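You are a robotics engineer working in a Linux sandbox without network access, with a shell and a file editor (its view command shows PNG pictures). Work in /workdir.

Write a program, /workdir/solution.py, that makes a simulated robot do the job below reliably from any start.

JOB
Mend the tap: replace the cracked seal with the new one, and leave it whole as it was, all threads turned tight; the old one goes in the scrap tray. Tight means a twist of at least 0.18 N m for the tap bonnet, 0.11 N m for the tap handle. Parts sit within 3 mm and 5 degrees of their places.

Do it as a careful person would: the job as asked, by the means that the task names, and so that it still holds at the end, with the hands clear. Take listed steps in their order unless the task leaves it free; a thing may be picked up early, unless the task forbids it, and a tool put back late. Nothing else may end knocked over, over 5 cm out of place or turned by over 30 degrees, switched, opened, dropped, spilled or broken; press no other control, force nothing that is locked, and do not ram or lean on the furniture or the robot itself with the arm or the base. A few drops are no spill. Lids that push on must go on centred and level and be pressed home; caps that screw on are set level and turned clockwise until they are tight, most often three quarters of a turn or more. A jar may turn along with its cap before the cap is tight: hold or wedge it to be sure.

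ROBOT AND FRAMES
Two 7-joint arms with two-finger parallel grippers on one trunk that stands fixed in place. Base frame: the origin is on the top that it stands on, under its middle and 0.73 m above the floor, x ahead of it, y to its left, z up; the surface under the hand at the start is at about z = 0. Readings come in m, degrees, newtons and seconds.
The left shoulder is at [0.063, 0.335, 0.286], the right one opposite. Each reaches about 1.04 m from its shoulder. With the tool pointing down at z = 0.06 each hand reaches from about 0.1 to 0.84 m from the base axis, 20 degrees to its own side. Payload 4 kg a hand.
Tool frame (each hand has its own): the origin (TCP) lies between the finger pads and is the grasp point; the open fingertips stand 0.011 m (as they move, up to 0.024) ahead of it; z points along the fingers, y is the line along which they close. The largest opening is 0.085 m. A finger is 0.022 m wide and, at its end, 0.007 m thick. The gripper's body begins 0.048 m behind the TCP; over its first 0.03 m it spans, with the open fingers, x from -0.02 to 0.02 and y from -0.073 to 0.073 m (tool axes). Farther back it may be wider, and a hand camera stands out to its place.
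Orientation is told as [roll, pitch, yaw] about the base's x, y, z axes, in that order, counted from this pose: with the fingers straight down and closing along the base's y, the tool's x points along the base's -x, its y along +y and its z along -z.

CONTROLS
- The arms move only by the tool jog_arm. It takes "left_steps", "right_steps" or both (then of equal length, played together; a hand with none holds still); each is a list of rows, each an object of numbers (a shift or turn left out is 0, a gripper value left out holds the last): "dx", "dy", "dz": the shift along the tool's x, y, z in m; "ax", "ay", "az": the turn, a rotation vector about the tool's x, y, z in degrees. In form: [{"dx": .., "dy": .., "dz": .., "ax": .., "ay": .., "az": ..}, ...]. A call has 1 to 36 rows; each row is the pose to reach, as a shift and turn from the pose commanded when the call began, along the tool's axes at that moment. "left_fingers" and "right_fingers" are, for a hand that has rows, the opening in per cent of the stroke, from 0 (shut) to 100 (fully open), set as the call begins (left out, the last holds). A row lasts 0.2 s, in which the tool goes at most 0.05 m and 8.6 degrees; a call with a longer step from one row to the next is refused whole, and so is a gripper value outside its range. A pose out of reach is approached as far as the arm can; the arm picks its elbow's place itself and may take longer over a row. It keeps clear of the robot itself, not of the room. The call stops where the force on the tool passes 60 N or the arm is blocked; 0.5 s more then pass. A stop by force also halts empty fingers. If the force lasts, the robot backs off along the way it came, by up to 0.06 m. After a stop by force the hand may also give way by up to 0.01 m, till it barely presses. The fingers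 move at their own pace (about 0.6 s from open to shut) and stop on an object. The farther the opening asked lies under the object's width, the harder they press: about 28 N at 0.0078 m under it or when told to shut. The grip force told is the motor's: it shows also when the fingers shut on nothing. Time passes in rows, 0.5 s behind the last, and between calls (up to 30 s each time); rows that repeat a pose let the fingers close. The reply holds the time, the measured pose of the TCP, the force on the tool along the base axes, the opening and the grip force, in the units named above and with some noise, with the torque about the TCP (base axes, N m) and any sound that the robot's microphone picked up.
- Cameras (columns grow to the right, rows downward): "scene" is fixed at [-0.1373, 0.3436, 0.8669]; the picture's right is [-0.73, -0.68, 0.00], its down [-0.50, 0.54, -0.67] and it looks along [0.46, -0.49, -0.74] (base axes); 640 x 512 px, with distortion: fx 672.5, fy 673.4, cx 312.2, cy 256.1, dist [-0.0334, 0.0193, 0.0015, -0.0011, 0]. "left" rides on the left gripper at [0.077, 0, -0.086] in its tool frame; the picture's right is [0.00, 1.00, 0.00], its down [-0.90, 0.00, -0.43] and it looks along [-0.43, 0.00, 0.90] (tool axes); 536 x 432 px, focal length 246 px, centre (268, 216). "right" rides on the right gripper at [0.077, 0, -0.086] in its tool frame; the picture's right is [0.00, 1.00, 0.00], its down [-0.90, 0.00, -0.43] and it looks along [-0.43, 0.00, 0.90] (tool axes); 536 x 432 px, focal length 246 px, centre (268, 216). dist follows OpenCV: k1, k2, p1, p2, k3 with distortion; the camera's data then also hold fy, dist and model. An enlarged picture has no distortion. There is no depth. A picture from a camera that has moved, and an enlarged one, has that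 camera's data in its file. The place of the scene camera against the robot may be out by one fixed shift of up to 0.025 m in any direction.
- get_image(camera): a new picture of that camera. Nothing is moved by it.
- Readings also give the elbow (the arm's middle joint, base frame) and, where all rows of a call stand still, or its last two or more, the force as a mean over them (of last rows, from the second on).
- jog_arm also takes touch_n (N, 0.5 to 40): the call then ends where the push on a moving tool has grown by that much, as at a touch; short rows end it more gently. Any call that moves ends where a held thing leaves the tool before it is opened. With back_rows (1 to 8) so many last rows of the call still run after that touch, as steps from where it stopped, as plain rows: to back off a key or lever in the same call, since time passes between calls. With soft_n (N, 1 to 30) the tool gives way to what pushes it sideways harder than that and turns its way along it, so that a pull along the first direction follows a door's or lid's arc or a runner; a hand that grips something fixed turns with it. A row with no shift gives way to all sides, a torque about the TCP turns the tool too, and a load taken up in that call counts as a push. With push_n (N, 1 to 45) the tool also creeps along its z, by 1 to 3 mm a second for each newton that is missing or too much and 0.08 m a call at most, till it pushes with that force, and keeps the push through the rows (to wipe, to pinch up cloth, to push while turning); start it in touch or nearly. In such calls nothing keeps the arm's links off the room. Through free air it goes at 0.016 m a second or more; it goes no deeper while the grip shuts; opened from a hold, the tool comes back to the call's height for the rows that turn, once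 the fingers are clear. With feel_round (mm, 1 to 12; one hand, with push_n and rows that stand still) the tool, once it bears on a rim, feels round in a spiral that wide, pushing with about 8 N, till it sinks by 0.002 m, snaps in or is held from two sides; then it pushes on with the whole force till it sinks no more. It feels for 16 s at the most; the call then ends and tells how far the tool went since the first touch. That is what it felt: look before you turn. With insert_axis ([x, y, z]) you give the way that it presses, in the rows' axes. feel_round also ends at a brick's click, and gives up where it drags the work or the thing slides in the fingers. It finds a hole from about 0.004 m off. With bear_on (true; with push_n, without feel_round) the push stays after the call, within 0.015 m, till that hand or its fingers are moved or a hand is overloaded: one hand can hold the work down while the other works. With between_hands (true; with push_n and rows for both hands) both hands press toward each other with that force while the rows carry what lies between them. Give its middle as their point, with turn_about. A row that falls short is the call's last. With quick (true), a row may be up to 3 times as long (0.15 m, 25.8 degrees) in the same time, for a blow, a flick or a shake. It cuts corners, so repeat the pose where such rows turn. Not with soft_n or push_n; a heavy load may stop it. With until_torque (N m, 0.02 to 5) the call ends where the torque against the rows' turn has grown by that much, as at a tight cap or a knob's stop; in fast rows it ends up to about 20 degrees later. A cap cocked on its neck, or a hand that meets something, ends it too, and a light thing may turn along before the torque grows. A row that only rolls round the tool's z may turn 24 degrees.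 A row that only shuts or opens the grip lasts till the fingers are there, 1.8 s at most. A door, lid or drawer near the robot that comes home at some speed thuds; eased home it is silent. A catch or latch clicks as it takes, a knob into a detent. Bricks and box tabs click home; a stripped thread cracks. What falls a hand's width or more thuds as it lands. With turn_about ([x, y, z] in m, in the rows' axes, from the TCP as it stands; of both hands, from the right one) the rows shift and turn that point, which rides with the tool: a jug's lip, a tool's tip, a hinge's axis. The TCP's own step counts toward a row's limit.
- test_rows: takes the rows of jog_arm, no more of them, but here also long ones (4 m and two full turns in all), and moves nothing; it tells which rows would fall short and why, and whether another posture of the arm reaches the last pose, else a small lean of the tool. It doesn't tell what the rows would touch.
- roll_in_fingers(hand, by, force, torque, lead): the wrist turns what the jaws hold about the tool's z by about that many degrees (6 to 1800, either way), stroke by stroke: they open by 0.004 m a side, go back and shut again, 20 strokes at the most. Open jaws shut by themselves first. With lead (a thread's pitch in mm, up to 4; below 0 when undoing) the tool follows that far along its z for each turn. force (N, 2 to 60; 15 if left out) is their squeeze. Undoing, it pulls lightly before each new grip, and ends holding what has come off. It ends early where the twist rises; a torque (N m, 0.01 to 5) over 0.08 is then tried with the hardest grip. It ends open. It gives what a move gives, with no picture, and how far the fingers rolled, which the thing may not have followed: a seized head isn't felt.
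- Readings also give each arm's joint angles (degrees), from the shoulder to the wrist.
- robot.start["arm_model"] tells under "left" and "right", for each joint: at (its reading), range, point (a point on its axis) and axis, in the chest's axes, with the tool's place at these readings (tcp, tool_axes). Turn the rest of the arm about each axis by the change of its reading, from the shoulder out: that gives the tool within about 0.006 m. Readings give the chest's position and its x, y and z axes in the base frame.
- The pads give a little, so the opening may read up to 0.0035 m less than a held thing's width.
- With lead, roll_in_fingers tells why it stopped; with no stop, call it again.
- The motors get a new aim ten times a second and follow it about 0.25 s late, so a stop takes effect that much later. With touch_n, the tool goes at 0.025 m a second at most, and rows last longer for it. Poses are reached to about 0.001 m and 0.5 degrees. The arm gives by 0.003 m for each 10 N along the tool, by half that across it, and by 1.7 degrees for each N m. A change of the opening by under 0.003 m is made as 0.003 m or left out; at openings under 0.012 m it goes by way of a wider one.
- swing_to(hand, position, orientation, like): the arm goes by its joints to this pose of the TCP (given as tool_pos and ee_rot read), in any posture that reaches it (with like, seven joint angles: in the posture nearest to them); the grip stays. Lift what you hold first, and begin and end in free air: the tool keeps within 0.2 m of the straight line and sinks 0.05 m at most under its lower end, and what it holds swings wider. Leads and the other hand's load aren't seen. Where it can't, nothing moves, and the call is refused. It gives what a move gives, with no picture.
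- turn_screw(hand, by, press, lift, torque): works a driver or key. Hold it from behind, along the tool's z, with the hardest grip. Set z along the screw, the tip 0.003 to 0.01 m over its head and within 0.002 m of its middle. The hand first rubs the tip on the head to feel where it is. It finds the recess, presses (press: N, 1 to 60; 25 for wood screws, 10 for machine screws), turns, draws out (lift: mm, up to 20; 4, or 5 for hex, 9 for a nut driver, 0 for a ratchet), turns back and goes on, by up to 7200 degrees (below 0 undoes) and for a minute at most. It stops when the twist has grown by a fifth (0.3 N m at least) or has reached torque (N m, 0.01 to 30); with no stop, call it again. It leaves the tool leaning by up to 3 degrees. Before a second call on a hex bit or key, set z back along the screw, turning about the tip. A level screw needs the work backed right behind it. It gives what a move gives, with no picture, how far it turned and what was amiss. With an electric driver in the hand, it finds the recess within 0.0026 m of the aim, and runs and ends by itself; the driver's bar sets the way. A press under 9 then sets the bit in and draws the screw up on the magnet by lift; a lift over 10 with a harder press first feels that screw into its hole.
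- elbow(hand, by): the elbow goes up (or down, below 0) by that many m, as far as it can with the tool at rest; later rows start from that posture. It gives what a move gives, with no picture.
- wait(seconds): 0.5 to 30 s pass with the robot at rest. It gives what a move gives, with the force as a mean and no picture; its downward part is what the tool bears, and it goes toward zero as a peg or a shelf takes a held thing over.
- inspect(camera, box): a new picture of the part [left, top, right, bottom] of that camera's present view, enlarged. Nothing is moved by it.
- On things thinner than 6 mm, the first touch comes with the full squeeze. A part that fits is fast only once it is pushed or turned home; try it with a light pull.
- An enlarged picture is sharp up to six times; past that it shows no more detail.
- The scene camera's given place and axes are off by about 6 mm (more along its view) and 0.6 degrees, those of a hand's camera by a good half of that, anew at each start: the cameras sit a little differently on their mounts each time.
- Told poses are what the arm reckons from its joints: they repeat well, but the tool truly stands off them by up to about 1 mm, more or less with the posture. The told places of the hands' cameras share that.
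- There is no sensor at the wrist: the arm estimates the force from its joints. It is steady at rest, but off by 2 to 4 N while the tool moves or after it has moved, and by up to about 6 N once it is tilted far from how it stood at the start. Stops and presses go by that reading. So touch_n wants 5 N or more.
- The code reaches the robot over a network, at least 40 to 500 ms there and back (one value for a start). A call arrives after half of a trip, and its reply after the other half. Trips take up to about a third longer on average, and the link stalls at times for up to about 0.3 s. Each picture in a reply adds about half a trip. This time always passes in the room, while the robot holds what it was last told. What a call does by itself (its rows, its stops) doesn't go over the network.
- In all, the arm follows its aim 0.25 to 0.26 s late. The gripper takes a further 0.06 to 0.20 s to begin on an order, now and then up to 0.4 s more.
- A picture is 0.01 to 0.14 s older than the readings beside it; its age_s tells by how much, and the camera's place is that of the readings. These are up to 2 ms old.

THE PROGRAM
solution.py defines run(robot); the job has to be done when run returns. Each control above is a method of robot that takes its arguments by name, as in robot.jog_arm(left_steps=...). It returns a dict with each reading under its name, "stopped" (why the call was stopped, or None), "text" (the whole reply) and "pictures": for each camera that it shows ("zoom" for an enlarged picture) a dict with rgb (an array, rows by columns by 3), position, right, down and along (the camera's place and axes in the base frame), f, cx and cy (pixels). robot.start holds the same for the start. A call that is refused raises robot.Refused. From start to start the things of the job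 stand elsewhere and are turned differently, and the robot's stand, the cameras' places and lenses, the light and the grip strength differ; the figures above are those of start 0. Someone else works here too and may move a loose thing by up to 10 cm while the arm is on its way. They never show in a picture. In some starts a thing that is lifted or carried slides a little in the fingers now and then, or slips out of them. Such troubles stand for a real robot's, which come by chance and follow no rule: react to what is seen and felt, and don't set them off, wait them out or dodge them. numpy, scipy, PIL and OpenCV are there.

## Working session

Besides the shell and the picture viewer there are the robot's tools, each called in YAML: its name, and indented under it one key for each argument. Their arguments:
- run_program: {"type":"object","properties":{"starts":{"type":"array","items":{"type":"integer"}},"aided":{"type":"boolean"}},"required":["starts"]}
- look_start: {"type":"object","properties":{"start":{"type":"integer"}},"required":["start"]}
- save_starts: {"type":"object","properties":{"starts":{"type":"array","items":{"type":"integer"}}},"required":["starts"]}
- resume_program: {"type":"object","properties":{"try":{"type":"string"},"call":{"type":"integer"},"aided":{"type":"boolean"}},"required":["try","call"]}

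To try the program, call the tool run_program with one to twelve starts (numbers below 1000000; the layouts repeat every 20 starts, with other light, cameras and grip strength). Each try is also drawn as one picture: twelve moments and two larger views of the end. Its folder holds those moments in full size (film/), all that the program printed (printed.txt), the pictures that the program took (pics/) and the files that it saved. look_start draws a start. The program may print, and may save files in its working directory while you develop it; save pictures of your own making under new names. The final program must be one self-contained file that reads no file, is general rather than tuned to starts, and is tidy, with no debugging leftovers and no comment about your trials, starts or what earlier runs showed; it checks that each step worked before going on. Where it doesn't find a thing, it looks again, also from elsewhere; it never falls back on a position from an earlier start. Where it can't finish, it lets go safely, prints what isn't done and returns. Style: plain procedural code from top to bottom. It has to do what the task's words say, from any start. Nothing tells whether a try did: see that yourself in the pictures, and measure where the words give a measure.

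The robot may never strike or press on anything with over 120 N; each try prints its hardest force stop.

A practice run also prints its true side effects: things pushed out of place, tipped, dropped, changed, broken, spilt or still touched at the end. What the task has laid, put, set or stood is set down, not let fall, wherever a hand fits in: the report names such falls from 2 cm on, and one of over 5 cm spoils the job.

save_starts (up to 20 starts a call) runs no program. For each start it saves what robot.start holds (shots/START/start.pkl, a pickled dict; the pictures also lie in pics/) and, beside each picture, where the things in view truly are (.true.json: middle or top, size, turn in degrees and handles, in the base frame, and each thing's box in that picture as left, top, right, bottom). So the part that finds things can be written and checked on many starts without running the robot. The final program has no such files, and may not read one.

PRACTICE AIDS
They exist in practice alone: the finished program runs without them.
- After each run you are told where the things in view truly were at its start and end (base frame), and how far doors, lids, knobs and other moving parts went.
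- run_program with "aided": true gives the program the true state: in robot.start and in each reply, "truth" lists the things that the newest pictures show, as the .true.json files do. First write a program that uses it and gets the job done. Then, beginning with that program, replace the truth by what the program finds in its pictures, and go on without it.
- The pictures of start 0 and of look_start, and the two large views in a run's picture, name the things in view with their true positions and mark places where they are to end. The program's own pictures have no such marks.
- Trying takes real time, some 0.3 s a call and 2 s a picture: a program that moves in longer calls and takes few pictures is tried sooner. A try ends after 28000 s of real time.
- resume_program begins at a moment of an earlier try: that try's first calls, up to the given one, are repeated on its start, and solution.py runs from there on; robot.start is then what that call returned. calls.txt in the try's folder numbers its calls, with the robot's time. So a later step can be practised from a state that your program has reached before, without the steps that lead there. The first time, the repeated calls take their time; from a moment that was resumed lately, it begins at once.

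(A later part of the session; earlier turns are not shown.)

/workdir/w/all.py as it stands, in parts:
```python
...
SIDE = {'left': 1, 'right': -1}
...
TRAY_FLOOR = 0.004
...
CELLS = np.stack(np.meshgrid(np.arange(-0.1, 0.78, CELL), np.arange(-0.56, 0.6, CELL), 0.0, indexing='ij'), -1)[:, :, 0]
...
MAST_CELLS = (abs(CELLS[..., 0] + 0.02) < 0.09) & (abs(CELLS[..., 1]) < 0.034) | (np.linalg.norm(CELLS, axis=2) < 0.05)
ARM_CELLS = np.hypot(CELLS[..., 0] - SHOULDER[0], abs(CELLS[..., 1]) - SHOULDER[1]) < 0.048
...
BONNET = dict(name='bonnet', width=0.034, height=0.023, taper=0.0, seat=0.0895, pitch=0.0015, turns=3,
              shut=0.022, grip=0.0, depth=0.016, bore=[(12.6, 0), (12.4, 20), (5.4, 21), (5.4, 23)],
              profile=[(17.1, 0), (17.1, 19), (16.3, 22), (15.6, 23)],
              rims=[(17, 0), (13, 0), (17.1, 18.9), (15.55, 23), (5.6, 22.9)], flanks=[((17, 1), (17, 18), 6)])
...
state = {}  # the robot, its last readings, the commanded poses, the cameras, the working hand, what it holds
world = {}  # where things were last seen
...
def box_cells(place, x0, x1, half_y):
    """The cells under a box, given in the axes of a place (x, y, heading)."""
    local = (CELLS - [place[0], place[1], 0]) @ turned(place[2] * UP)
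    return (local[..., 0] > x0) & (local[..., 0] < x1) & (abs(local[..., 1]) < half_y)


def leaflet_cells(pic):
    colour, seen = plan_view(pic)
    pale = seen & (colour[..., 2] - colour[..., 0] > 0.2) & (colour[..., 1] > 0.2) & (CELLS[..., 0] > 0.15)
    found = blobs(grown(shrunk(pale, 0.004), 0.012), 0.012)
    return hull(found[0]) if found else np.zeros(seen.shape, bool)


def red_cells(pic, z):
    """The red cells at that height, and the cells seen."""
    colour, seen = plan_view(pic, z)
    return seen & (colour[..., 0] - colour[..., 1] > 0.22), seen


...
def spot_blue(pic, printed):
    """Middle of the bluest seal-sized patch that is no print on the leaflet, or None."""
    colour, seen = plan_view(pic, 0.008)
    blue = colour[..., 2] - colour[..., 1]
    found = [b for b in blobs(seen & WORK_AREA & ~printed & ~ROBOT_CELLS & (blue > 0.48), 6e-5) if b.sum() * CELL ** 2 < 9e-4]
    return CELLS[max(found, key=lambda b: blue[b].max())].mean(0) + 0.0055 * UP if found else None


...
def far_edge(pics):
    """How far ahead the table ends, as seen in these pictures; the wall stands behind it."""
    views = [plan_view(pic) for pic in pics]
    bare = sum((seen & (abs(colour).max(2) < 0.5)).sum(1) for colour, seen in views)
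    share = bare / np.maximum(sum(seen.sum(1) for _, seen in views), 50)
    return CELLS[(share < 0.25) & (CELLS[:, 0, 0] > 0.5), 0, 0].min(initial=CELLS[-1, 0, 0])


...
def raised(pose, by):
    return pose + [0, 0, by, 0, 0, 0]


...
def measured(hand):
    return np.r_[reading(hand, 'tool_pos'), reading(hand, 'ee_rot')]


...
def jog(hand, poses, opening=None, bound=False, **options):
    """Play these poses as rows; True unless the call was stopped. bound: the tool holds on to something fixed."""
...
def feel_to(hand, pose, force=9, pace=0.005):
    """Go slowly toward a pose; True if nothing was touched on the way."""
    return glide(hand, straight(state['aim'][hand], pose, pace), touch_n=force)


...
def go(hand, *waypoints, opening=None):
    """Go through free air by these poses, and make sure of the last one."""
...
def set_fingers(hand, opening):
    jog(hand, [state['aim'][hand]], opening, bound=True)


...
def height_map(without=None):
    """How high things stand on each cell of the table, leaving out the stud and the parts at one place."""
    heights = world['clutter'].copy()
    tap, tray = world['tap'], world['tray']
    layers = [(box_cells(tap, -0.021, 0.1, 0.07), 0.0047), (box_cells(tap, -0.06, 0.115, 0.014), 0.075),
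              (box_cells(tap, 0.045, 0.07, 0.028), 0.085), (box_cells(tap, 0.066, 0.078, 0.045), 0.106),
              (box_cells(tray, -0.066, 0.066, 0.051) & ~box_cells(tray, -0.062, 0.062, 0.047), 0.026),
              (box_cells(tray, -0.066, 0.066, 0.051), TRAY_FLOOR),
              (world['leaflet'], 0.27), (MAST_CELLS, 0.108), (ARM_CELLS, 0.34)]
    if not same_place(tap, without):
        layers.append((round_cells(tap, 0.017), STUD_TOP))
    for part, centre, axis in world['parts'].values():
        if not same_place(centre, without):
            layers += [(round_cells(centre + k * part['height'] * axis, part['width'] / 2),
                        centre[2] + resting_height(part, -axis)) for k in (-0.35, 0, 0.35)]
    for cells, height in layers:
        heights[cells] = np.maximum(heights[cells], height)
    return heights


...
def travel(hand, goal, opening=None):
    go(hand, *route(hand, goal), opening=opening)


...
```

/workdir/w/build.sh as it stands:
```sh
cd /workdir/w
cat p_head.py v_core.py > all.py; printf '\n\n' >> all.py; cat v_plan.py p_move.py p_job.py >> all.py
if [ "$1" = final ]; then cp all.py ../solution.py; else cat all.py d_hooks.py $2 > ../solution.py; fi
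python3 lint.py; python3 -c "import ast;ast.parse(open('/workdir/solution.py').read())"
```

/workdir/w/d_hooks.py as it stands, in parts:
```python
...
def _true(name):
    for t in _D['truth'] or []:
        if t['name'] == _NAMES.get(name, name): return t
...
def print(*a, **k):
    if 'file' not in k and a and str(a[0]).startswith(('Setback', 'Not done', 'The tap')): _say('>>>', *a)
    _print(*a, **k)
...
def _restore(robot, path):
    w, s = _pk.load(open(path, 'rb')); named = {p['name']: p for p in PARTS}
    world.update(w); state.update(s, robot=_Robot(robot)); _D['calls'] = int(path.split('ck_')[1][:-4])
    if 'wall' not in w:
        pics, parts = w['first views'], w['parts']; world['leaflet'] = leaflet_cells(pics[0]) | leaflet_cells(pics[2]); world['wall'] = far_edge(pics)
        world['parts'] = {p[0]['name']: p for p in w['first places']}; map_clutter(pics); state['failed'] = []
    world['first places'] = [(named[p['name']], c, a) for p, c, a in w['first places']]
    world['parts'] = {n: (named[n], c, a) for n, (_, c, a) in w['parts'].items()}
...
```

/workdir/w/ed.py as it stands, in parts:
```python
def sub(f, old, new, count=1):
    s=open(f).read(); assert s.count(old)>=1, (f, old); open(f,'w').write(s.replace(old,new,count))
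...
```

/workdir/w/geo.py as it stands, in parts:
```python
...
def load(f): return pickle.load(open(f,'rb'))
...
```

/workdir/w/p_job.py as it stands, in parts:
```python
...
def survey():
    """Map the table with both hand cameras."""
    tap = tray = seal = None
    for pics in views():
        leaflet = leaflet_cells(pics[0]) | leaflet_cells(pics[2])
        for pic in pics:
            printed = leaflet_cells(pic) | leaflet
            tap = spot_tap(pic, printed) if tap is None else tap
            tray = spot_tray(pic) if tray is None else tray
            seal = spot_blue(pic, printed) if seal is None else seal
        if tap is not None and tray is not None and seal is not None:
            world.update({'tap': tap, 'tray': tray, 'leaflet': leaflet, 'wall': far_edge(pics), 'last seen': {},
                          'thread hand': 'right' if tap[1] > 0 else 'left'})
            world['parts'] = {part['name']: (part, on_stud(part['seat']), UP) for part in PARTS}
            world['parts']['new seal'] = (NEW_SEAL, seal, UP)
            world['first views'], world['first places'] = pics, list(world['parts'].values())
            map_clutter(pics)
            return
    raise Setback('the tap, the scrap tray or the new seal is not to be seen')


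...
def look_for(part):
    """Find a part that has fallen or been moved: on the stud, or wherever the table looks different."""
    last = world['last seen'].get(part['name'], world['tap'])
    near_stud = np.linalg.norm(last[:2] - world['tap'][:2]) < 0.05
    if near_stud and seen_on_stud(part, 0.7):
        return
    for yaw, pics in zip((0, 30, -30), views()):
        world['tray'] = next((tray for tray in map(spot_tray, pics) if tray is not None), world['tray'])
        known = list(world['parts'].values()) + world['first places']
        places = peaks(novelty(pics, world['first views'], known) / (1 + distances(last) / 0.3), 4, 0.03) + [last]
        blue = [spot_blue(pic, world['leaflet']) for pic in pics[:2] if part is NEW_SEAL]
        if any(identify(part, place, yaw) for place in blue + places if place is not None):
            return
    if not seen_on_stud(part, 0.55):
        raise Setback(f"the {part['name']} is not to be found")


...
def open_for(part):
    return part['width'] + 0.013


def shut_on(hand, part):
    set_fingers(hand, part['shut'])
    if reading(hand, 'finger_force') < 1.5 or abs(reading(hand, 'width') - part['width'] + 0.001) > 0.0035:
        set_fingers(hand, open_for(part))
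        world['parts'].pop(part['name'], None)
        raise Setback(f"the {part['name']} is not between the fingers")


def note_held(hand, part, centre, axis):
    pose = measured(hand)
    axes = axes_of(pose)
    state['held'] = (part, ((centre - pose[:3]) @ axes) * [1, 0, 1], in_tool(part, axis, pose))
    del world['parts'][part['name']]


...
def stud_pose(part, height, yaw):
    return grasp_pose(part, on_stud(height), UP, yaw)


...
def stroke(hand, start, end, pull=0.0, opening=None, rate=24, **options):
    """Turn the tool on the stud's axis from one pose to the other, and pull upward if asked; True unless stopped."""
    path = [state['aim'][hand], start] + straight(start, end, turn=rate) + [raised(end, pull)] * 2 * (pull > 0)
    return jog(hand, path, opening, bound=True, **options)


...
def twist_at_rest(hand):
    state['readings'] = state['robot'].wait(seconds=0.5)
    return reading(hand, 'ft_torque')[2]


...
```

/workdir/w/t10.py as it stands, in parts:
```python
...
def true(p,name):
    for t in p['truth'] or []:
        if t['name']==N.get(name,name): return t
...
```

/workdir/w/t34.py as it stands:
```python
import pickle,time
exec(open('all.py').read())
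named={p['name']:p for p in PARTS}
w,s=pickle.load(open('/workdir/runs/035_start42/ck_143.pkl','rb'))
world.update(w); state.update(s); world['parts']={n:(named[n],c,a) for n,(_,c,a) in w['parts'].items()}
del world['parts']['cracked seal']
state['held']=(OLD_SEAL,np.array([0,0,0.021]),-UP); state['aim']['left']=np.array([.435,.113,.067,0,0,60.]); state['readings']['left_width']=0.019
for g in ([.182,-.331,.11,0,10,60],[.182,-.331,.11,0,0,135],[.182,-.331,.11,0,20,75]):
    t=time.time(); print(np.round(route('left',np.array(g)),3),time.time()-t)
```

View /workdir/w/m.png

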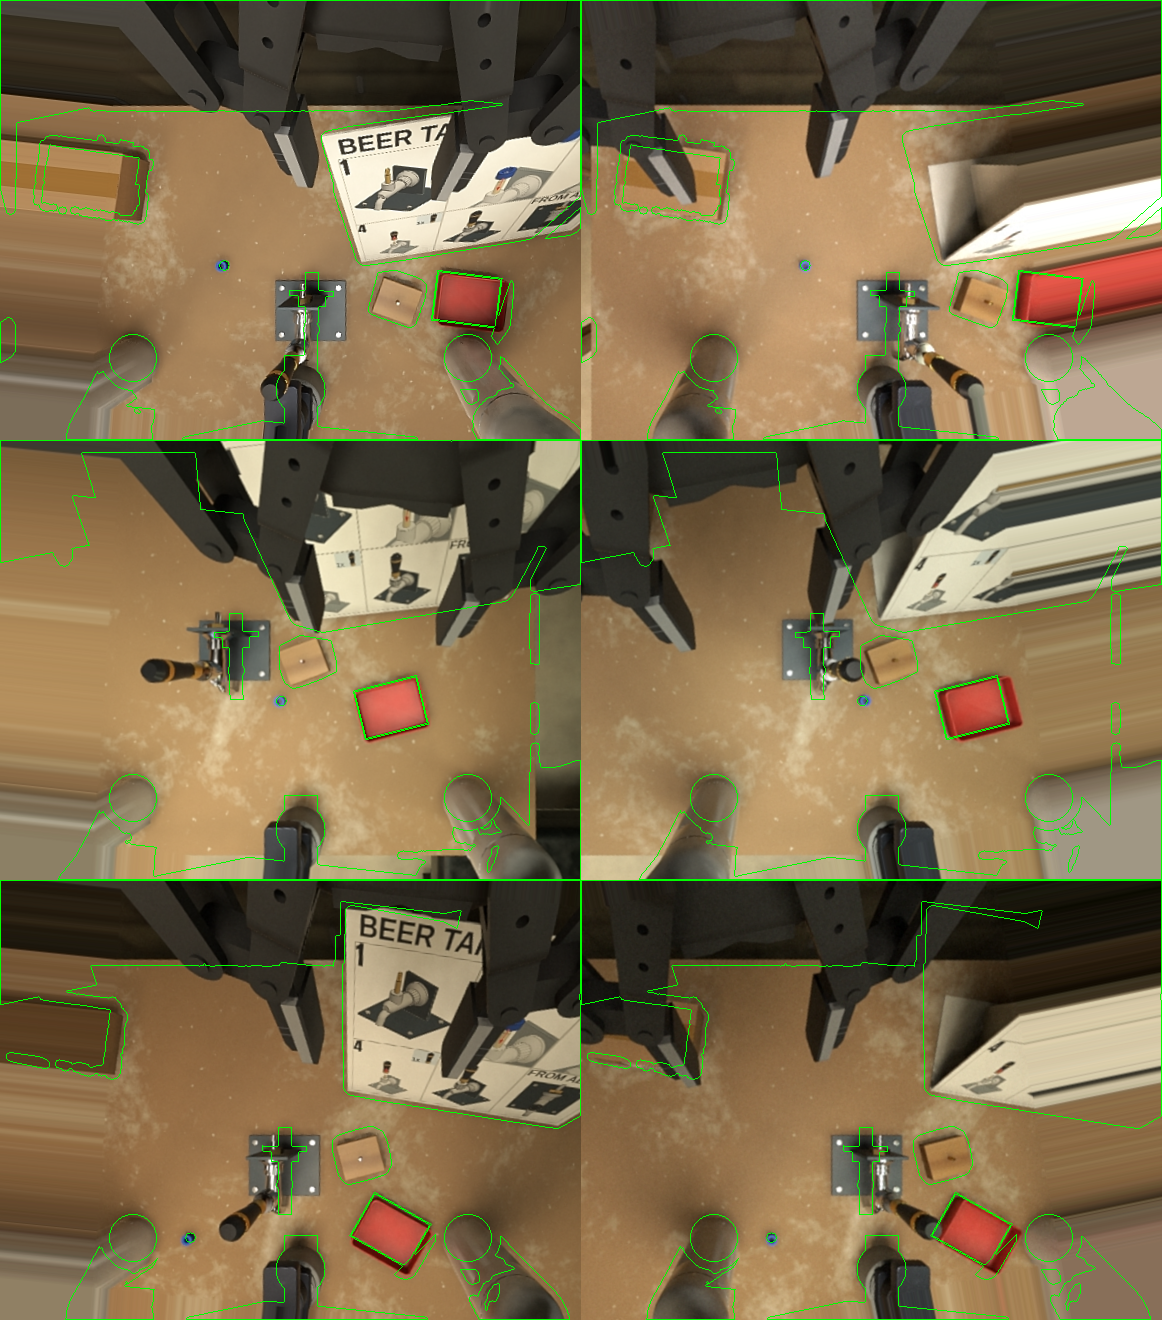

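```bash
cd /workdir/w; python3 - <<'E'
from ed import *
sub('v_plan.py','''def red_cells(pic, z):''','''def leaflet_heights(cells):
    """A safe bound on the height of the leaflet, which leans back from its straight foot on the robot's side."""
    depths = [CELLS @ [np.cos(angle), np.sin(angle), 0] for angle in np.radians(np.arange(-30, 31, 2))]
    depth = max((d - d[cells].min(initial=1) for d in depths), key=lambda d: (d[cells] < 0.015).sum())
    return np.clip(3.5 * depth, 0.01, 0.27) * cells


def red_cells(pic, z):''')
sub('p_move.py',"    heights = world['clutter'].copy()\n","    heights = np.maximum(world['clutter'], world['leaflet'])\n")
sub('p_move.py','''              (box_cells(tray, -0.066, 0.066, 0.051), TRAY_FLOOR),
              (world['leaflet'], 0.27), (MAST_CELLS, 0.108), (ARM_CELLS, 0.34)]''','''              (box_cells(tray, -0.066, 0.066, 0.051), TRAY_FLOOR), (MAST_CELLS, 0.108), (ARM_CELLS, 0.34)]''')
sub('p_job.py','''            world.update({'tap': tap, 'tray': tray, 'leaflet': leaflet, 'wall': far_edge(pics), 'last seen': {},
                          'thread hand': 'right' if tap[1] > 0 else 'left'})''','''            world.update({'tap': tap, 'tray': tray, 'leaflet': leaflet_heights(leaflet), 'wall': far_edge(pics),
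                          'last seen': {}, 'thread hand': 'right' if tap[1] > 0 else 'left'})''')
sub('p_job.py',"spot_blue(pic, world['leaflet'])","spot_blue(pic, world['leaflet'] > 0)")
sub('d_hooks.py',"    world['first places'] = [(named","    if world['leaflet'].dtype == bool: world['leaflet'] = leaflet_heights(world['leaflet'])\n    world['first places'] = [(named")
E
sh build.sh; sed -i "s/^del world/world['leaflet']=leaflet_heights(world['leaflet']); np.set_printoptions(suppress=True); del world/" t34.py; python3 t34.py; cat > t36.py <<'E'
import pickle,time,glob,json
exec(open('all.py').read())
for d in sorted(glob.glob('/workdir/runs/035_start*')+glob.glob('/workdir/runs/029_start*')+glob.glob('/workdir/runs/022_start*')):
    try: w=pickle.load(open(d+'/world.pkl','rb'))
    except: continue
    n=int(d.split('start')[1])%20
    t=None
    for f in glob.glob('/workdir/shots/%d/**/*.true.json'%n,recursive=True):
        j=json.load(open(f)); j=j if isinstance(j,list) else j.get('things',j)
        t=next((x for x in j if x['name']=='leaflet'),t)
    if t is None: print(d,'no truth'); continue
    pics=w['first views']; H=leaflet_heights(leaflet_cells(pics[0])|leaflet_cells(pics[2]))
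    a=np.radians(t['yaw']+90); nrm=np.array([np.cos(a),np.sin(a),0]); al=np.array([-np.sin(a),np.cos(a),0])
    rel=CELLS-[*t['centre'][:2],0]; dep=rel@nrm+0.193/2; T=np.where((abs(rel@al)<0.21)&(dep>0)&(dep<0.134),dep*1.97,0)
    bad=(T>H+0.002)
    print(d[-11:],t['yaw'],'uncovered cells',bad.sum(),'of',(T>0).sum(), ('x %.2f..%.2f y %.2f..%.2f hmax %.2f'%(CELLS[bad][:,0].min(),CELLS[bad][:,0].max(),CELLS[bad][:,1].min(),CELLS[bad][:,1].max(),T[bad].max())) if bad.any() else '', 'inside mask',(bad&(H>0)).sum())
E
python3 t36.py
```

```text
undefined set() unused {None} long [] lines 1487
[[ 0.435  0.113  0.207  0.     0.    60.   ]
 [ 0.435  0.113  0.207  0.     0.    60.   ]
 [ 0.204 -0.05   0.207  0.     5.    60.   ]
 [ 0.182 -0.331  0.207  0.    10.    60.   ]
 [ 0.182 -0.331  0.207  0.    10.    60.   ]
 [ 0.182 -0.331  0.11   0.    10.    60.   ]] 0.765408992767334
[[  0.435   0.113   0.227   0.      0.     60.   ]
 [  0.435   0.113   0.227   0.      0.     60.   ]
 [  0.204  -0.05    0.227   0.      0.     97.5  ]
 [  0.182  -0.331   0.227   0.      0.    135.   ]
 [  0.182  -0.331   0.227   0.      0.    135.   ]
 [  0.182  -0.331   0.11    0.      0.    135.   ]] 1.0951170921325684
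[[ 0.435  0.113  0.207  0.     0.    60.   ]
 [ 0.435  0.113  0.207  0.     0.    60.   ]
 [ 0.204 -0.05   0.207  0.     6.    67.5  ]
 [ 0.182 -0.331  0.207  0.    12.    75.   ]
 [ 0.182 -0.331  0.207  0.    20.    75.   ]
 [ 0.182 -0.331  0.11   0.    20.    75.   ]] 0.7542276382446289
022_start12 -82.0 uncovered cells 0 of 14069  inside mask 0
022_start14 -87.0 uncovered cells 0 of 14073  inside mask 0
022_start16 -94.0 uncovered cells 0 of 14066  inside mask 0
022_start17 -98.0 uncovered cells 0 of 14070  inside mask 0
029_start10 -90.0 uncovered cells 0 of 14003  inside mask 0
029_start11 -73.0 uncovered cells 0 of 14071  inside mask 0
029_start13 -95.0 uncovered cells 0 of 14072  inside mask 0
/workdir/runs/029_start15 no truth
029_start18 -81.0 uncovered cells 246 of 14069 x 0.61..0.66 y -0.47..-0.43 hmax 0.26 inside mask 0
/workdir/runs/029_start19 no truth
029_start20 -84.0 uncovered cells 0 of 14070  inside mask 0
029_start21 -101.0 uncovered cells 0 of 14072  inside mask 0
029_start22 -81.0 uncovered cells 0 of 14071  inside mask 0
029_start23 -95.0 uncovered cells 0 of 14070  inside mask 0
029_start24 -99.0 uncovered cells 0 of 14071  inside mask 0
029_start25 -94.0 uncovered cells 0 of 14040  inside mask 0
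035_start40 -84.0 uncovered cells 0 of 14070  inside mask 0
035_start41 -101.0 uncovered cells 0 of 14072  inside mask 0
035_start42 -81.0 uncovered cells 288 of 14071 x 0.31..0.36 y -0.54..-0.48 hmax 0.07 inside mask 0
035_start43 -95.0 uncovered cells 0 of 14070  inside mask 0
035_start44 -99.0 uncovered cells 0 of 14071  inside mask 0
035_start45 -94.0 uncovered cells 0 of 14040  inside mask 0
035_start46 -91.0 uncovered cells 0 of 14070  inside mask 0
035_start47 -93.0 uncovered cells 0 of 14068  inside mask 0
035_start48 -99.0 uncovered cells 0 of 14071  inside mask 0
035_start49 -88.0 uncovered cells 0 of 14069  inside mask 0
035_start52 -82.0 uncovered cells 2 of 14069 x 0.39..0.39 y -0.46..-0.46 hmax 0.00 inside mask 0
035_start53 -95.0 uncovered cells 0 of 14072  inside mask 0
```

```bash
cd /workdir/w; cat e_lib.py | head -40; ls ../runs/035_start47/ck_* ../runs/035_start52/ck_*; grep -A22 'screw_on' ../runs/035_start47/log.txt | head -5; grep -B3 -A12 twist ../runs/035_start47/log.txt | cut -c1-170 | head -20
```

```text
def _resume(robot, path):
    _restore(robot, path); state['readings'] = state['robot'].wait(seconds=0.5); state['aim'] = {k: measured(k) for k in SIDE}
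def _turn_over(part, spot=None):
    """Take the part at lean l0 and set it down gently at lean l1."""
    _, c, a = world['parts'][part['name']]; tops = obstacles(c); opts = []
    for hand, (l0, l1) in [(h, l) for h in SIDE for l in ((55, -35), (-35, 55))]:
        for yaw in yaws_for(a):
            pose = grasp_pose(part, c, a, yaw, l0)
            new = axes_of([0,0,0,0,l1,yaw]) @ (a @ axes_of(pose))
            if abs(a[2]) < .5 and part['turns'] and new[2] > 0: continue
            opts.append((awkwardness(hand, pose, open_for(part), tops), hand, [raised(pose, .05), pose]))
    hand, pose = first_in_reach(opts); l1 = 20 - pose[4]
    travel(hand, raised(pose, .05), open_for(part)); feel_to(hand, pose); lift = clear_of_stud(part, c[2]) if is_on_stud(part) else .02
    shut_on(hand, part); note_held(hand, part, c, a); feel_to(hand, raised(state['aim'][hand], lift), 12); see_held(hand)
    tipped = l1 - righting_lean(state['held'][2]); opts = []; tops = obstacles()
    for rank, s in enumerate([spot] if spot is not None else free_spots(SIDE)):
        for yaw in YAWS:
            ax = axes_of([0,0,0,0,l1,yaw]) @ state['held'][2]; cc = s + resting_height(part, ax) * UP
            p = over_floor(carry_pose(cc, yaw, tipped), 0); opts.append((rank + awkwardness(hand, p, open_for(part), tops), hand, [raised(p, .04), p]))
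    _, p = first_in_reach(opts); ax = axes_of(p) @ state['held'][2]
    cc = np.r_[(p[:3] + axes_of(p) @ state['held'][1])[:2], resting_height(part, ax)]
    travel(hand, raised(p, .04)); lower_to(hand, p); release(hand, ax); go(hand, raised(state['aim'][hand], .05))
    ax = max(sum(resting_axes(part), []), key=lambda r: r @ ax); world['parts'][part['name']] = (part, cc, ax)
    return cc, ax
def _pictures(part, tag):
    _, c, a = world['parts'][part['name']]
    for z, yaw in ((.13, 0), (.13, -70), (.13, -140), (.08, 0), (.08, -90)):
        hand = hover(SIDE, c, z, yaw, .06); pic = view_of(hand, part, c, .03 if z > .1 else .012)
        _say(_keep(tag, pic, part=part['name'], fit=(c, a), guess=(c, a)))
../runs/035_start47/ck_135.pkl
../runs/035_start47/ck_158.pkl
../runs/035_start47/ck_179.pkl
../runs/035_start47/ck_239.pkl
../runs/035_start47/ck_32.pkl
../runs/035_start47/ck_97.pkl
../runs/035_start52/ck_100.pkl
../runs/035_start52/ck_138.pkl
../runs/035_start52/ck_161.pkl
../runs/035_start52/ck_182.pkl
../runs/035_start52/ck_240.pkl
../runs/035_start52/ck_33.pkl
 406.3 #198 screw_on ['right']
 406.3 #199   jog r screw_on 17 [219.9, 130.8, 109.2] [-0.3, -1.1, -90.1] F [-4.8, -2.2, 1.7] Tz -0.01 w 34.9 43.3 el 0.61  
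 410.5 #200   jog r set_finge 1 [221.5, 131.9, 109.0] [-0.1, -1.1, -90.3] F [0.4, -0.2, 0.3] Tz -0.06 w 46.8 0.0 el 0.61  
 411.6 #201   jog r screw_on 2 [221.1, 130.6, 109.9] [-0.2, 0.1, -90.3] F [0.5, -0.8, -0.5] Tz -0.03 w 46.8 0.1 el 0.62  
 412.8 #202   jog r stroke 8 [221.9, 130.5, 109.2] [0.2, 0.2, 29.9] F [1.1, -1.1, 2.9] Tz 0.07 w 46.8 0.1 el 0.5  
 469.9 #226   jog r stroke 8 [221.6, 130.4, 105.8] [0.1, 0.0, 29.8] F [0.4, -0.7, 0.6] Tz 0.07 w 46.8 0.0 el 0.54  
 473.5 #227   jog r set_finge 1 [221.1, 130.6, 105.7] [0.1, 0.0, 29.7] F [0.9, -1.2, 0.9] Tz 0.13 w 34.9 43.3 el 0.54  
 474.7 #228   jog r stroke 12 [220.9, 129.5, 105.2] [-0.2, -0.1, -19.4] F [0.4, -6.3, 1.3] Tz 0.56 w 34.9 43.6 el 0.57  
 479.1 #229 twist 0.35
 479.1 #230   jog r set_finge 1 [221.0, 129.5, 105.0] [-0.4, -0.1, -20.0] F [0.2, -2.2, 0.0] Tz 0.09 w 46.8 0.1 el 0.57  
 482.1 #231 twist 0.1
 482.1 #232   jog r set_finge 1 [220.9, 129.5, 105.1] [-0.3, -0.1, -20.0] F [0.8, -2.8, 2.1] Tz 0.18 w 34.9 43.7 el 0.57  
 483.4 #233   jog r stroke 4 [220.6, 129.3, 105.0] [-0.2, 0.1, -29.1] F [-1.4, -5.5, 2.5] Tz 0.21 w 34.4 44.2 el 0.57  
 486.2 #234 twist -0.05
 486.2 #235   jog r set_finge 1 [220.9, 131.0, 105.8] [0.2, 0.0, -29.1] F [-0.3, -1.9, 2.5] Tz 0.07 w 47.2 0.1 el 0.57  
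 488.6 #236 twist 0.07
 488.6 #236 check_seated ['right', 'bonnet']
 488.6 #237   jog r check_sea 3 [220.8, 130.8, 160.8] [0.2, 0.0, -29.1] F [0.7, -0.5, 0.7] Tz 0.04 w 47.2 0.0 el 0.6  
 489.9 #238   jog r check_sea 1 [220.7, 130.8, 160.4] [0.2, 0.0, -29.1] F [0.8, -0.4, 0.6] Tz 0.04 w 47.2 0.2 el 0.6  
 490.9 #239 stud bonnet match 0.82 over seat [0.2, -0.1, -1.6] err None 035_stud_bonnet
 490.9 #239 STEP ['handle']
 490.9 #240 plan right [220.0, 130.0, 178.0] [0.0, 0.0, 20.0] cost 0.7
 490.9 #240 put_on_stud ['handle']
 490.9 #240 pick_up ['handle']
 490.9 #241 plan right [414.0, 92.0, 64.0] [0.0, 0.0, 0.0] cost 0.0
```

```bash
cd /workdir/w; cat > e30.py <<'E'
exec(open('/workdir/w/e_lib.py').read()) if False else None
def _resume(robot, path):
    _restore(robot, path); state['readings'] = state['robot'].wait(seconds=0.5); state['aim'] = {k: measured(k) for k in SIDE}
def _break(part, y0):
    hand = world['thread hand']
    travel(hand, raised(stud_pose(part, part['seat'], y0), 0.055), open_for(part)); feel_to(hand, stud_pose(part, part['seat'], y0))
    stroke(hand, stud_pose(part, part['seat'], y0), stud_pose(part, part['seat'], y0 + 4), rate=2); y0 += 4
    zero = twist_at_rest(hand); shut_on(hand, part); out = []
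    for k in range(0, 16):
        jog(hand, [stud_pose(part, part['seat'], y0 + 1.0 * k)] * 2, bound=True)
        t = twist_at_rest(hand); state['robot'].get_image(camera=hand); tr = _true(part['name'])
        out.append('%.1f:%.2f:%s' % (measured(hand)[5] - y0, t - zero, tr and tr['yaw']))
    set_fingers(hand, open_for(part)); print(part['name'], 'zero', zero, twist_at_rest(hand), ' '.join(out))
    go(hand, raised(state['aim'][hand], 0.055))
def run(robot):
    _resume(robot, CK); _break(BONNET, -40)
E
(cat e30.py; echo "CK='/workdir/runs/035_start47/ck_239.pkl'") > e30a.py; sh build.sh x e30a.py
```

```text
undefined set() unused {None} long [] lines 1487
```

resume_program:
  try: "035_start47"
  call: 239
  aided: true

```text
start 47: the program ran to its end; ended at 550 s after 57 calls; force stops 0; side effects: none; picture: runs/036_start47/film.png
truly, at the start (base frame, m): new seal middle [0.19, 0.024, 0.006], turned 89.0 degrees; tap bonnet middle [0.22, 0.13, 0.089], turned -90.0 degrees; tap handle middle [0.22, 0.13, 0.154], turned -90.0 degrees; drip scrap top [0.242, -0.185, 0.004], turned -63.0 degrees; leaflet middle [0.5, -0.232, 0.133], turned -93.0 degrees; handle rest middle [0.3, -0.019, 0.017], turned -110.0 degrees; scrap tray middle [0.242, -0.185, 0.013], turned -63.0 degrees; tap spares carton middle [0.51, 0.55, 0.028], turned -98.0 degrees
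truly, at the end (base frame, m): new seal middle [0.22, 0.13, 0.091], turned 120.0 degrees; tap bonnet middle [0.22, 0.13, 0.089], turned -98.0 degrees; tap handle middle [0.415, 0.092, 0.04], turned -100.0 degrees; cracked seal middle [0.242, -0.184, 0.01], turned -90.0 degrees; drip scrap top [0.242, -0.185, 0.004], turned -63.0 degrees; handle rest middle [0.3, -0.019, 0.017], turned -110.0 degrees; scrap tray middle [0.242, -0.185, 0.013], turned -63.0 degrees
bonnet zero -0.06 0.01 0.3:0.09:-108.0 1.1:-0.02:-108.0 1.8:-0.02:-108.0 2.6:-0.36:-108.0 3.6:-0.33:-108.0 4.5:-0.43:-107.0 5.5:-0.29:-107.0 6.4:-0.06:-106.0 7.5:-0.18:-105.0 8.4:-0.43:-105.0 9.6:-0.29:-104.0 10.5:-0.31:-103.0 11.4:-0.24:-102.0 12.6:-0.18:-101.0 13.5:-0.30:-100.0 14.5:-0.13:-99.0
```

```bash
cd /workdir/w; sh build.sh
```

```text
undefined set() unused {None} long [] lines 1487
```

run_program:
  starts: [50,51,54,55,56,57,58,59,62,68,72,82]
  aided: false

```text
start 50: the program ran to its end; ended at 1 s after 1 calls; force stops 0; side effects: none; picture: runs/037_start50/film.png
truly, at the start (base frame, m): new seal middle [0.353, 0.289, 0.006], turned -47.0 degrees; tap bonnet middle [0.27, 0.03, 0.089], turned -90.0 degrees; tap handle middle [0.27, 0.03, 0.154], turned -90.0 degrees; drip scrap top [0.282, -0.272, 0.004], turned -61.0 degrees; handle rest middle [0.243, -0.113, 0.017], turned -91.0 degrees; leaflet middle [0.502, -0.308, 0.133], turned -90.0 degrees; scrap tray middle [0.282, -0.272, 0.013], turned -61.0 degrees
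truly, at the end (base frame, m): new seal middle [0.353, 0.289, 0.006], turned -47.0 degrees; tap bonnet middle [0.27, 0.03, 0.089], turned -90.0 degrees; tap handle middle [0.27, 0.03, 0.154], turned -90.0 degrees; drip scrap top [0.282, -0.272, 0.004], turned -61.0 degrees; handle rest middle [0.243, -0.113, 0.017], turned -91.0 degrees; leaflet middle [0.502, -0.308, 0.133], turned -90.0 degrees; scrap tray middle [0.282, -0.272, 0.013], turned -61.0 degrees
ok
    waypoints = route(hand, pose) if state['aim'][hand][2] < 0.35 else [pose]
                ~~~~~^^^^^^^^^^^^
  File "solution.py", line 706, in route
    start, balls, tops = state['aim'][hand], hand_balls(float(reading(hand, 'width'))), obstacles()
                                                                                        ~~~~~~~~~^^
  File "solution.py", line 632, in obstacles
    heights = cv2.dilate(height_map(without), np.ones((3, 3), np.uint8))[1::3, 1::3]
                         ~~~~~~~~~~^^^^^^^^^
  File "solution.py", line 613, in height_map
    heights = np.maximum(world['clutter'], world['leaflet'])
                         ~~~~~^^^^^^^^^^^
KeyError: 'clutter'

start 51: the program ran to its end; ended at 1 s after 1 calls; force stops 0; side effects: none; picture: runs/037_start51/film.png
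truly, at the start (base frame, m): new seal middle [0.153, 0.238, 0.006], turned 155.0 degrees; tap bonnet middle [0.27, 0.13, 0.089], turned -90.0 degrees; tap handle middle [0.27, 0.13, 0.154], turned -90.0 degrees; drip scrap top [0.226, -0.207, 0.004], turned -71.0 degrees; handle rest middle [0.251, -0.037, 0.017], turned -74.0 degrees; leaflet middle [0.521, -0.218, 0.133], turned -73.0 degrees; scrap tray middle [0.226, -0.207, 0.013], turned -71.0 degrees
truly, at the end (base frame, m): new seal middle [0.153, 0.238, 0.006], turned 155.0 degrees; tap bonnet middle [0.27, 0.13, 0.089], turned -90.0 degrees; tap handle middle [0.27, 0.13, 0.154], turned -90.0 degrees; drip scrap top [0.226, -0.207, 0.004], turned -71.0 degrees; handle rest middle [0.251, -0.037, 0.017], turned -74.0 degrees; leaflet middle [0.521, -0.218, 0.133], turned -73.0 degrees; scrap tray middle [0.226, -0.207, 0.013], turned -71.0 degrees
ok
    waypoints = route(hand, pose) if state['aim'][hand][2] < 0.35 else [pose]
                ~~~~~^^^^^^^^^^^^
  File "solution.py", line 706, in route
    start, balls, tops = state['aim'][hand], hand_balls(float(reading(hand, 'width'))), obstacles()
                                                                                        ~~~~~~~~~^^
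  File "solution.py", line 632, in obstacles
    heights = cv2.dilate(height_map(without), np.ones((3, 3), np.uint8))[1::3, 1::3]
                         ~~~~~~~~~~^^^^^^^^^
  File "solution.py", line 613, in height_map
    heights = np.maximum(world['clutter'], world['leaflet'])
                         ~~~~~^^^^^^^^^^^
KeyError: 'clutter'

start 54: the program ran to its end; ended at 1 s after 1 calls; force stops 0; side effects: none; picture: runs/037_start54/film.png
truly, at the start (base frame, m): new seal middle [0.311, 0.221, 0.006], turned -112.0 degrees; tap bonnet middle [0.17, 0.18, 0.089], turned -90.0 degrees; tap handle middle [0.17, 0.18, 0.154], turned -90.0 degrees; drip scrap top [0.189, -0.107, 0.004], turned -72.0 degrees; leaflet middle [0.481, -0.196, 0.133], turned -87.0 degrees; handle rest middle [0.153, 0.052, 0.017], turned -115.0 degrees; tap spares carton middle [0.46, 0.6, 0.028], turned -98.0 degrees; scrap tray middle [0.189, -0.107, 0.013], turned -72.0 degrees
truly, at the end (base frame, m): new seal middle [0.311, 0.221, 0.006], turned -112.0 degrees; tap bonnet middle [0.17, 0.18, 0.089], turned -90.0 degrees; tap handle middle [0.17, 0.18, 0.154], turned -90.0 degrees; drip scrap top [0.189, -0.107, 0.004], turned -72.0 degrees; leaflet middle [0.481, -0.196, 0.133], turned -87.0 degrees; handle rest middle [0.153, 0.052, 0.017], turned -115.0 degrees; tap spares carton middle [0.46, 0.6, 0.028], turned -98.0 degrees; scrap tray middle [0.189, -0.107, 0.013], turned -72.0 degrees
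ok
    waypoints = route(hand, pose) if state['aim'][hand][2] < 0.35 else [pose]
                ~~~~~^^^^^^^^^^^^
  File "solution.py", line 706, in route
    start, balls, tops = state['aim'][hand], hand_balls(float(reading(hand, 'width'))), obstacles()
                                                                                        ~~~~~~~~~^^
  File "solution.py", line 632, in obstacles
    heights = cv2.dilate(height_map(without), np.ones((3, 3), np.uint8))[1::3, 1::3]
                         ~~~~~~~~~~^^^^^^^^^
  File "solution.py", line 613, in height_map
    heights = np.maximum(world['clutter'], world['leaflet'])
                         ~~~~~^^^^^^^^^^^
KeyError: 'clutter'

start 55: the program ran to its end; ended at 1 s after 1 calls; force stops 0; side effects: none; picture: runs/037_start55/film.png
truly, at the start (base frame, m): new seal middle [0.311, 0.2, 0.006], turned 49.0 degrees; tap bonnet middle [0.32, 0.08, 0.089], turned -90.0 degrees; tap handle middle [0.32, 0.08, 0.154], turned -90.0 degrees; drip scrap top [0.245, -0.197, 0.004], turned -86.0 degrees; leaflet middle [0.565, -0.287, 0.133], turned -83.0 degrees; scrap tray middle [0.245, -0.197, 0.013], turned -86.0 degrees; handle rest middle [0.25, -0.041, 0.017], turned -77.0 degrees
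truly, at the end (base frame, m): new seal middle [0.311, 0.2, 0.006], turned 49.0 degrees; tap bonnet middle [0.32, 0.08, 0.089], turned -90.0 degrees; tap handle middle [0.32, 0.08, 0.154], turned -90.0 degrees; drip scrap top [0.245, -0.197, 0.004], turned -86.0 degrees; leaflet middle [0.565, -0.287, 0.133], turned -83.0 degrees; scrap tray middle [0.245, -0.197, 0.013], turned -86.0 degrees; handle rest middle [0.25, -0.041, 0.017], turned -77.0 degrees
ok
    waypoints = route(hand, pose) if state['aim'][hand][2] < 0.35 else [pose]
                ~~~~~^^^^^^^^^^^^
  File "solution.py", line 706, in route
    start, balls, tops = state['aim'][hand], hand_balls(float(reading(hand, 'width'))), obstacles()
                                                                                        ~~~~~~~~~^^
  File "solution.py", line 632, in obstacles
    heights = cv2.dilate(height_map(without), np.ones((3, 3), np.uint8))[1::3, 1::3]
                         ~~~~~~~~~~^^^^^^^^^
  File "solution.py", line 613, in height_map
    heights = np.maximum(world['clutter'], world['leaflet'])
                         ~~~~~^^^^^^^^^^^
KeyError: 'clutter'

start 56: the program ran to its end; ended at 664 s after 351 calls; force stops 0; side effects: none; picture: runs/037_start56/film.png
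truly, at the start (base frame, m): new seal middle [0.311, 0.286, 0.006], turned -171.0 degrees; tap bonnet middle [0.17, 0.13, 0.089], turned -90.0 degrees; tap handle middle [0.17, 0.13, 0.154], turned -90.0 degrees; drip scrap top [0.209, -0.21, 0.004], turned -111.0 degrees; leaflet middle [0.424, -0.154, 0.133], turned -94.0 degrees
truly, at the end (base frame, m): tap bonnet middle [0.17, 0.13, 0.089], turned -105.0 degrees; tap handle middle [0.17, 0.13, 0.154], turned -85.0 degrees; cracked seal middle [0.211, -0.21, 0.01], turned -90.0 degrees; drip scrap top [0.209, -0.211, 0.004], turned -111.0 degrees; tap spares carton middle [0.46, 0.55, 0.028], turned -98.0 degrees
437 stopped in row 5 (right hand): the torque grew by the amount asked; the commanded pose is now the me []
450 stopped in row 8 (right hand): the torque grew by the amount asked; the commanded pose is now the me []
638 stopped in row 8 (right hand): the torque grew by the amount asked; the commanded pose is now the me []
The tap is mended.

start 57: the program ran to its end; ended at 707 s after 363 calls; force stops 0; side effects: none; picture: runs/037_start57/film.png
truly, at the start (base frame, m): new seal middle [0.138, 0.263, 0.006], turned 29.0 degrees; tap bonnet middle [0.22, 0.18, 0.089], turned -90.0 degrees; tap handle middle [0.22, 0.18, 0.154], turned -90.0 degrees; drip scrap top [0.246, -0.161, 0.004], turned -70.0 degrees; leaflet middle [0.479, -0.09, 0.133], turned -98.0 degrees
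truly, at the end (base frame, m): tap bonnet middle [0.22, 0.18, 0.089], turned -109.0 degrees; tap handle middle [0.22, 0.18, 0.154], turned -93.0 degrees; cracked seal middle [0.247, -0.161, 0.01], turned 137.0 degrees; drip scrap top [0.246, -0.161, 0.004], turned -70.0 degrees
Setback: the new seal is not where it should be.
681 stopped in row 8 (right hand): the torque grew by the amount asked; the commanded pose is now the me []
The tap is mended.

start 58: the program ran to its end; ended at 663 s after 332 calls; force stops 0; side effects: none; picture: runs/037_start58/film.png
truly, at the start (base frame, m): new seal middle [0.344, 0.264, 0.006], turned -58.0 degrees; tap bonnet middle [0.32, 0.08, 0.089], turned -90.0 degrees; tap handle middle [0.32, 0.08, 0.154], turned -90.0 degrees; drip scrap top [0.303, -0.243, 0.004], turned -125.0 degrees; scrap tray middle [0.303, -0.243, 0.013], turned -125.0 degrees; leaflet middle [0.59, -0.261, 0.133], turned -81.0 degrees; handle rest middle [0.204, 0.047, 0.017], turned -124.0 degrees
truly, at the end (base frame, m): tap bonnet middle [0.32, 0.08, 0.089], turned -108.0 degrees; tap handle middle [0.32, 0.08, 0.154], turned 35.0 degrees; cracked seal middle [0.306, -0.243, 0.01], turned -120.0 degrees; drip scrap top [0.303, -0.243, 0.004], turned -125.0 degrees
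631 stopped in row 8 (right hand): the torque grew by the amount asked; the commanded pose is now the me []
The tap is mended.

start 59: the program ran to its end; ended at 1014 s after 584 calls; force stops 0; side effects: none; picture: runs/037_start59/film.png
truly, at the start (base frame, m): new seal middle [0.168, 0.253, 0.006], turned 86.0 degrees; tap bonnet middle [0.22, 0.08, 0.089], turned -90.0 degrees; tap handle middle [0.22, 0.08, 0.154], turned -90.0 degrees; drip scrap top [0.252, -0.236, 0.004], turned -99.0 degrees; leaflet middle [0.494, -0.272, 0.133], turned -106.0 degrees; handle rest middle [0.192, -0.054, 0.017], turned -52.0 degrees; scrap tray middle [0.252, -0.236, 0.013], turned -99.0 degrees
truly, at the end (base frame, m): tap bonnet middle [0.22, 0.08, 0.089], turned -103.0 degrees; tap handle middle [0.22, 0.08, 0.154], turned -103.0 degrees; cracked seal middle [0.257, -0.234, 0.01], turned -91.0 degrees; drip scrap top [0.252, -0.236, 0.004], turned -99.0 degrees
483 stopped in row 4 (right hand): the held thing left the tool; the commanded pose is now the measured  []
Setback: the handle has slipped out of the fingers.
Setback: the part has swung too far in the fingers.
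Setback: the part has swung too far in the fingers.
728 stopped in row 1 (left hand): the held thing left the tool; the commanded pose is now the measured o []
Setback: the handle has slipped out of the fingers.
Setback: the part has swung too far in the fingers.
801 stopped in row 5 (left hand): the held thing left the tool; the commanded pose is now the measured o []
Setback: the handle has slipped out of the fingers.
990 stopped in row 8 (right hand): the torque grew by the amount asked; the commanded pose is now the me []
The tap is mended.

start 62: the program ran to its end; ended at 767 s after 360 calls; force stops 0; side effects: none; picture: runs/037_start62/film.png
truly, at the start (base frame, m): new seal middle [0.249, 0.154, 0.006], turned -32.0 degrees; tap bonnet middle [0.12, -0.02, 0.089], turned -90.0 degrees; tap handle middle [0.12, -0.02, 0.154], turned -90.0 degrees; drip scrap top [0.18, -0.334, 0.004], turned -97.0 degrees; leaflet middle [0.383, -0.314, 0.133], turned -81.0 degrees
truly, at the end (base frame, m): tap bonnet middle [0.12, -0.02, 0.089], turned 6.0 degrees; tap handle middle [0.12, -0.02, 0.154], turned -89.0 degrees; cracked seal middle [0.178, -0.334, 0.01], turned -15.0 degrees; drip scrap top [0.18, -0.334, 0.004], turned -97.0 degrees; leaflet middle [0.383, -0.314, 0.133], turned -81.0 degrees; tap spares carton middle [0.41, 0.4, 0.028], turned -98.0 degrees
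The tap is mended.

start 68: the program ran to its end; ended at 466 s after 258 calls; force stops 0; side effects: none; picture: runs/037_start68/film.png
truly, at the start (base frame, m): new seal middle [0.065, 0.219, 0.006], turned -16.0 degrees; tap bonnet middle [0.17, 0.03, 0.089], turned -90.0 degrees; tap handle middle [0.17, 0.03, 0.154], turned -90.0 degrees; drip scrap top [0.077, -0.181, 0.004], turned -119.0 degrees; leaflet middle [0.419, -0.318, 0.133], turned -99.0 degrees; handle rest middle [0.227, -0.122, 0.017], turned -75.0 degrees
truly, at the end (base frame, m): new seal middle [0.002, 0.259, 0.006], turned -15.0 degrees; tap bonnet middle [0.28, 0.183, 0.012], turned -161.0 degrees; tap handle middle [0.181, 0.184, 0.04], turned 11.0 degrees; cracked seal middle [0.08, -0.181, 0.01], turned -91.0 degrees; drip scrap top [0.077, -0.181, 0.004], turned -119.0 degrees; leaflet middle [0.419, -0.318, 0.133], turned -99.0 degrees
Setback: the new seal is not where it should be.
Setback: the left arm did not get to where it was sent.
Setback: the left arm did not get to where it was sent.
Setback: the left arm did not get to where it was sent.
Setback: the left arm did not get to where it was sent.
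Setback: the left arm did not get to where it was sent.
Setback: the left arm did not get to where it was sent.
Setback: the left arm did not get to where it was sent.
Setback: the left arm did not get to where it was sent.
Setback: the left arm did not get to where it was sent.
Not done: fit the new seal, screw on the bonnet, screw on the handle.
Setback while withdrawing: the left arm did not get to where it was sent.
Setback while withdrawing: the left arm did not get to where it was sent.
Setback while withdrawing: the left arm did not get to where it was sent.

start 72: the program ran to its end; ended at 608 s after 330 calls; force stops 0; side effects: none; picture: runs/037_start72/film.png
truly, at the start (base frame, m): new seal middle [0.102, 0.173, 0.006], turned 116.0 degrees; tap bonnet middle [0.17, 0.13, 0.089], turned -90.0 degrees; tap handle middle [0.17, 0.13, 0.154], turned -90.0 degrees; drip scrap top [0.216, -0.16, 0.004], turned -123.0 degrees; leaflet middle [0.455, -0.241, 0.133], turned -82.0 degrees
truly, at the end (base frame, m): tap bonnet middle [0.17, 0.13, 0.089], turned -109.0 degrees; tap handle middle [0.17, 0.13, 0.154], turned -86.0 degrees; cracked seal middle [0.218, -0.162, 0.01], turned -120.0 degrees; drip scrap top [0.216, -0.16, 0.004], turned -123.0 degrees
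579 stopped in row 8 (right hand): the torque grew by the amount asked; the commanded pose is now the me []
The tap is mended.

start 82: the program ran to its end; ended at 2154 s after 1253 calls; force stops 0; side effects: drip worn on the floor; picture: runs/037_start82/film.png
truly, at the start (base frame, m): new seal middle [0.249, 0.154, 0.006], turned -32.0 degrees; tap bonnet middle [0.12, -0.02, 0.089], turned -90.0 degrees; tap handle middle [0.12, -0.02, 0.154], turned -90.0 degrees; drip scrap top [0.18, -0.334, 0.004], turned -97.0 degrees; leaflet middle [0.383, -0.314, 0.133], turned -81.0 degrees; scrap tray middle [0.18, -0.334, 0.013], turned -97.0 degrees; handle rest middle [0.182, -0.191, 0.017], turned -110.0 degrees
truly, at the end (base frame, m): tap bonnet middle [0.12, -0.02, 0.089], turned 7.0 degrees; tap handle middle [0.12, -0.02, 0.154], turned -90.0 degrees; drip scrap top [0.18, -0.334, 0.004], turned -97.0 degrees; leaflet middle [0.383, -0.314, 0.133], turned -81.0 degrees; tap spares carton middle [0.41, 0.4, 0.028], turned -98.0 degrees
Setback: neither arm has a clear way to the place.
336 stopped in row 10 (left hand): the held thing left the tool; the commanded pose is now the measured  ['heard: thud']
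Setback: the cracked seal has slipped out of the fingers.
339  ['heard: thud']
Setback: the cracked seal is not to be found.
Setback: the cracked seal is not to be found.
Setback: the cracked seal is not to be found.
Setback: the cracked seal is not to be found.
Setback: the cracked seal is not to be found.
Setback: the cracked seal is not to be found.
Setback: the cracked seal is not to be found.
Setback: the cracked seal is not to be found.
1690 stopped in row 10 (left hand): the held thing left the tool; the commanded pose is now the measured  ['heard: thud']
Setback: the new seal has slipped out of the fingers.
Setback: neither arm has a clear way to the place.
2016 stopped in row 6 (left hand): the torque grew by the amount asked; the commanded pose is now the mea []
2076 stopped in row 6 (left hand): the torque grew by the amount asked; the commanded pose is now the mea []
Not done: scrap the cracked seal.
```

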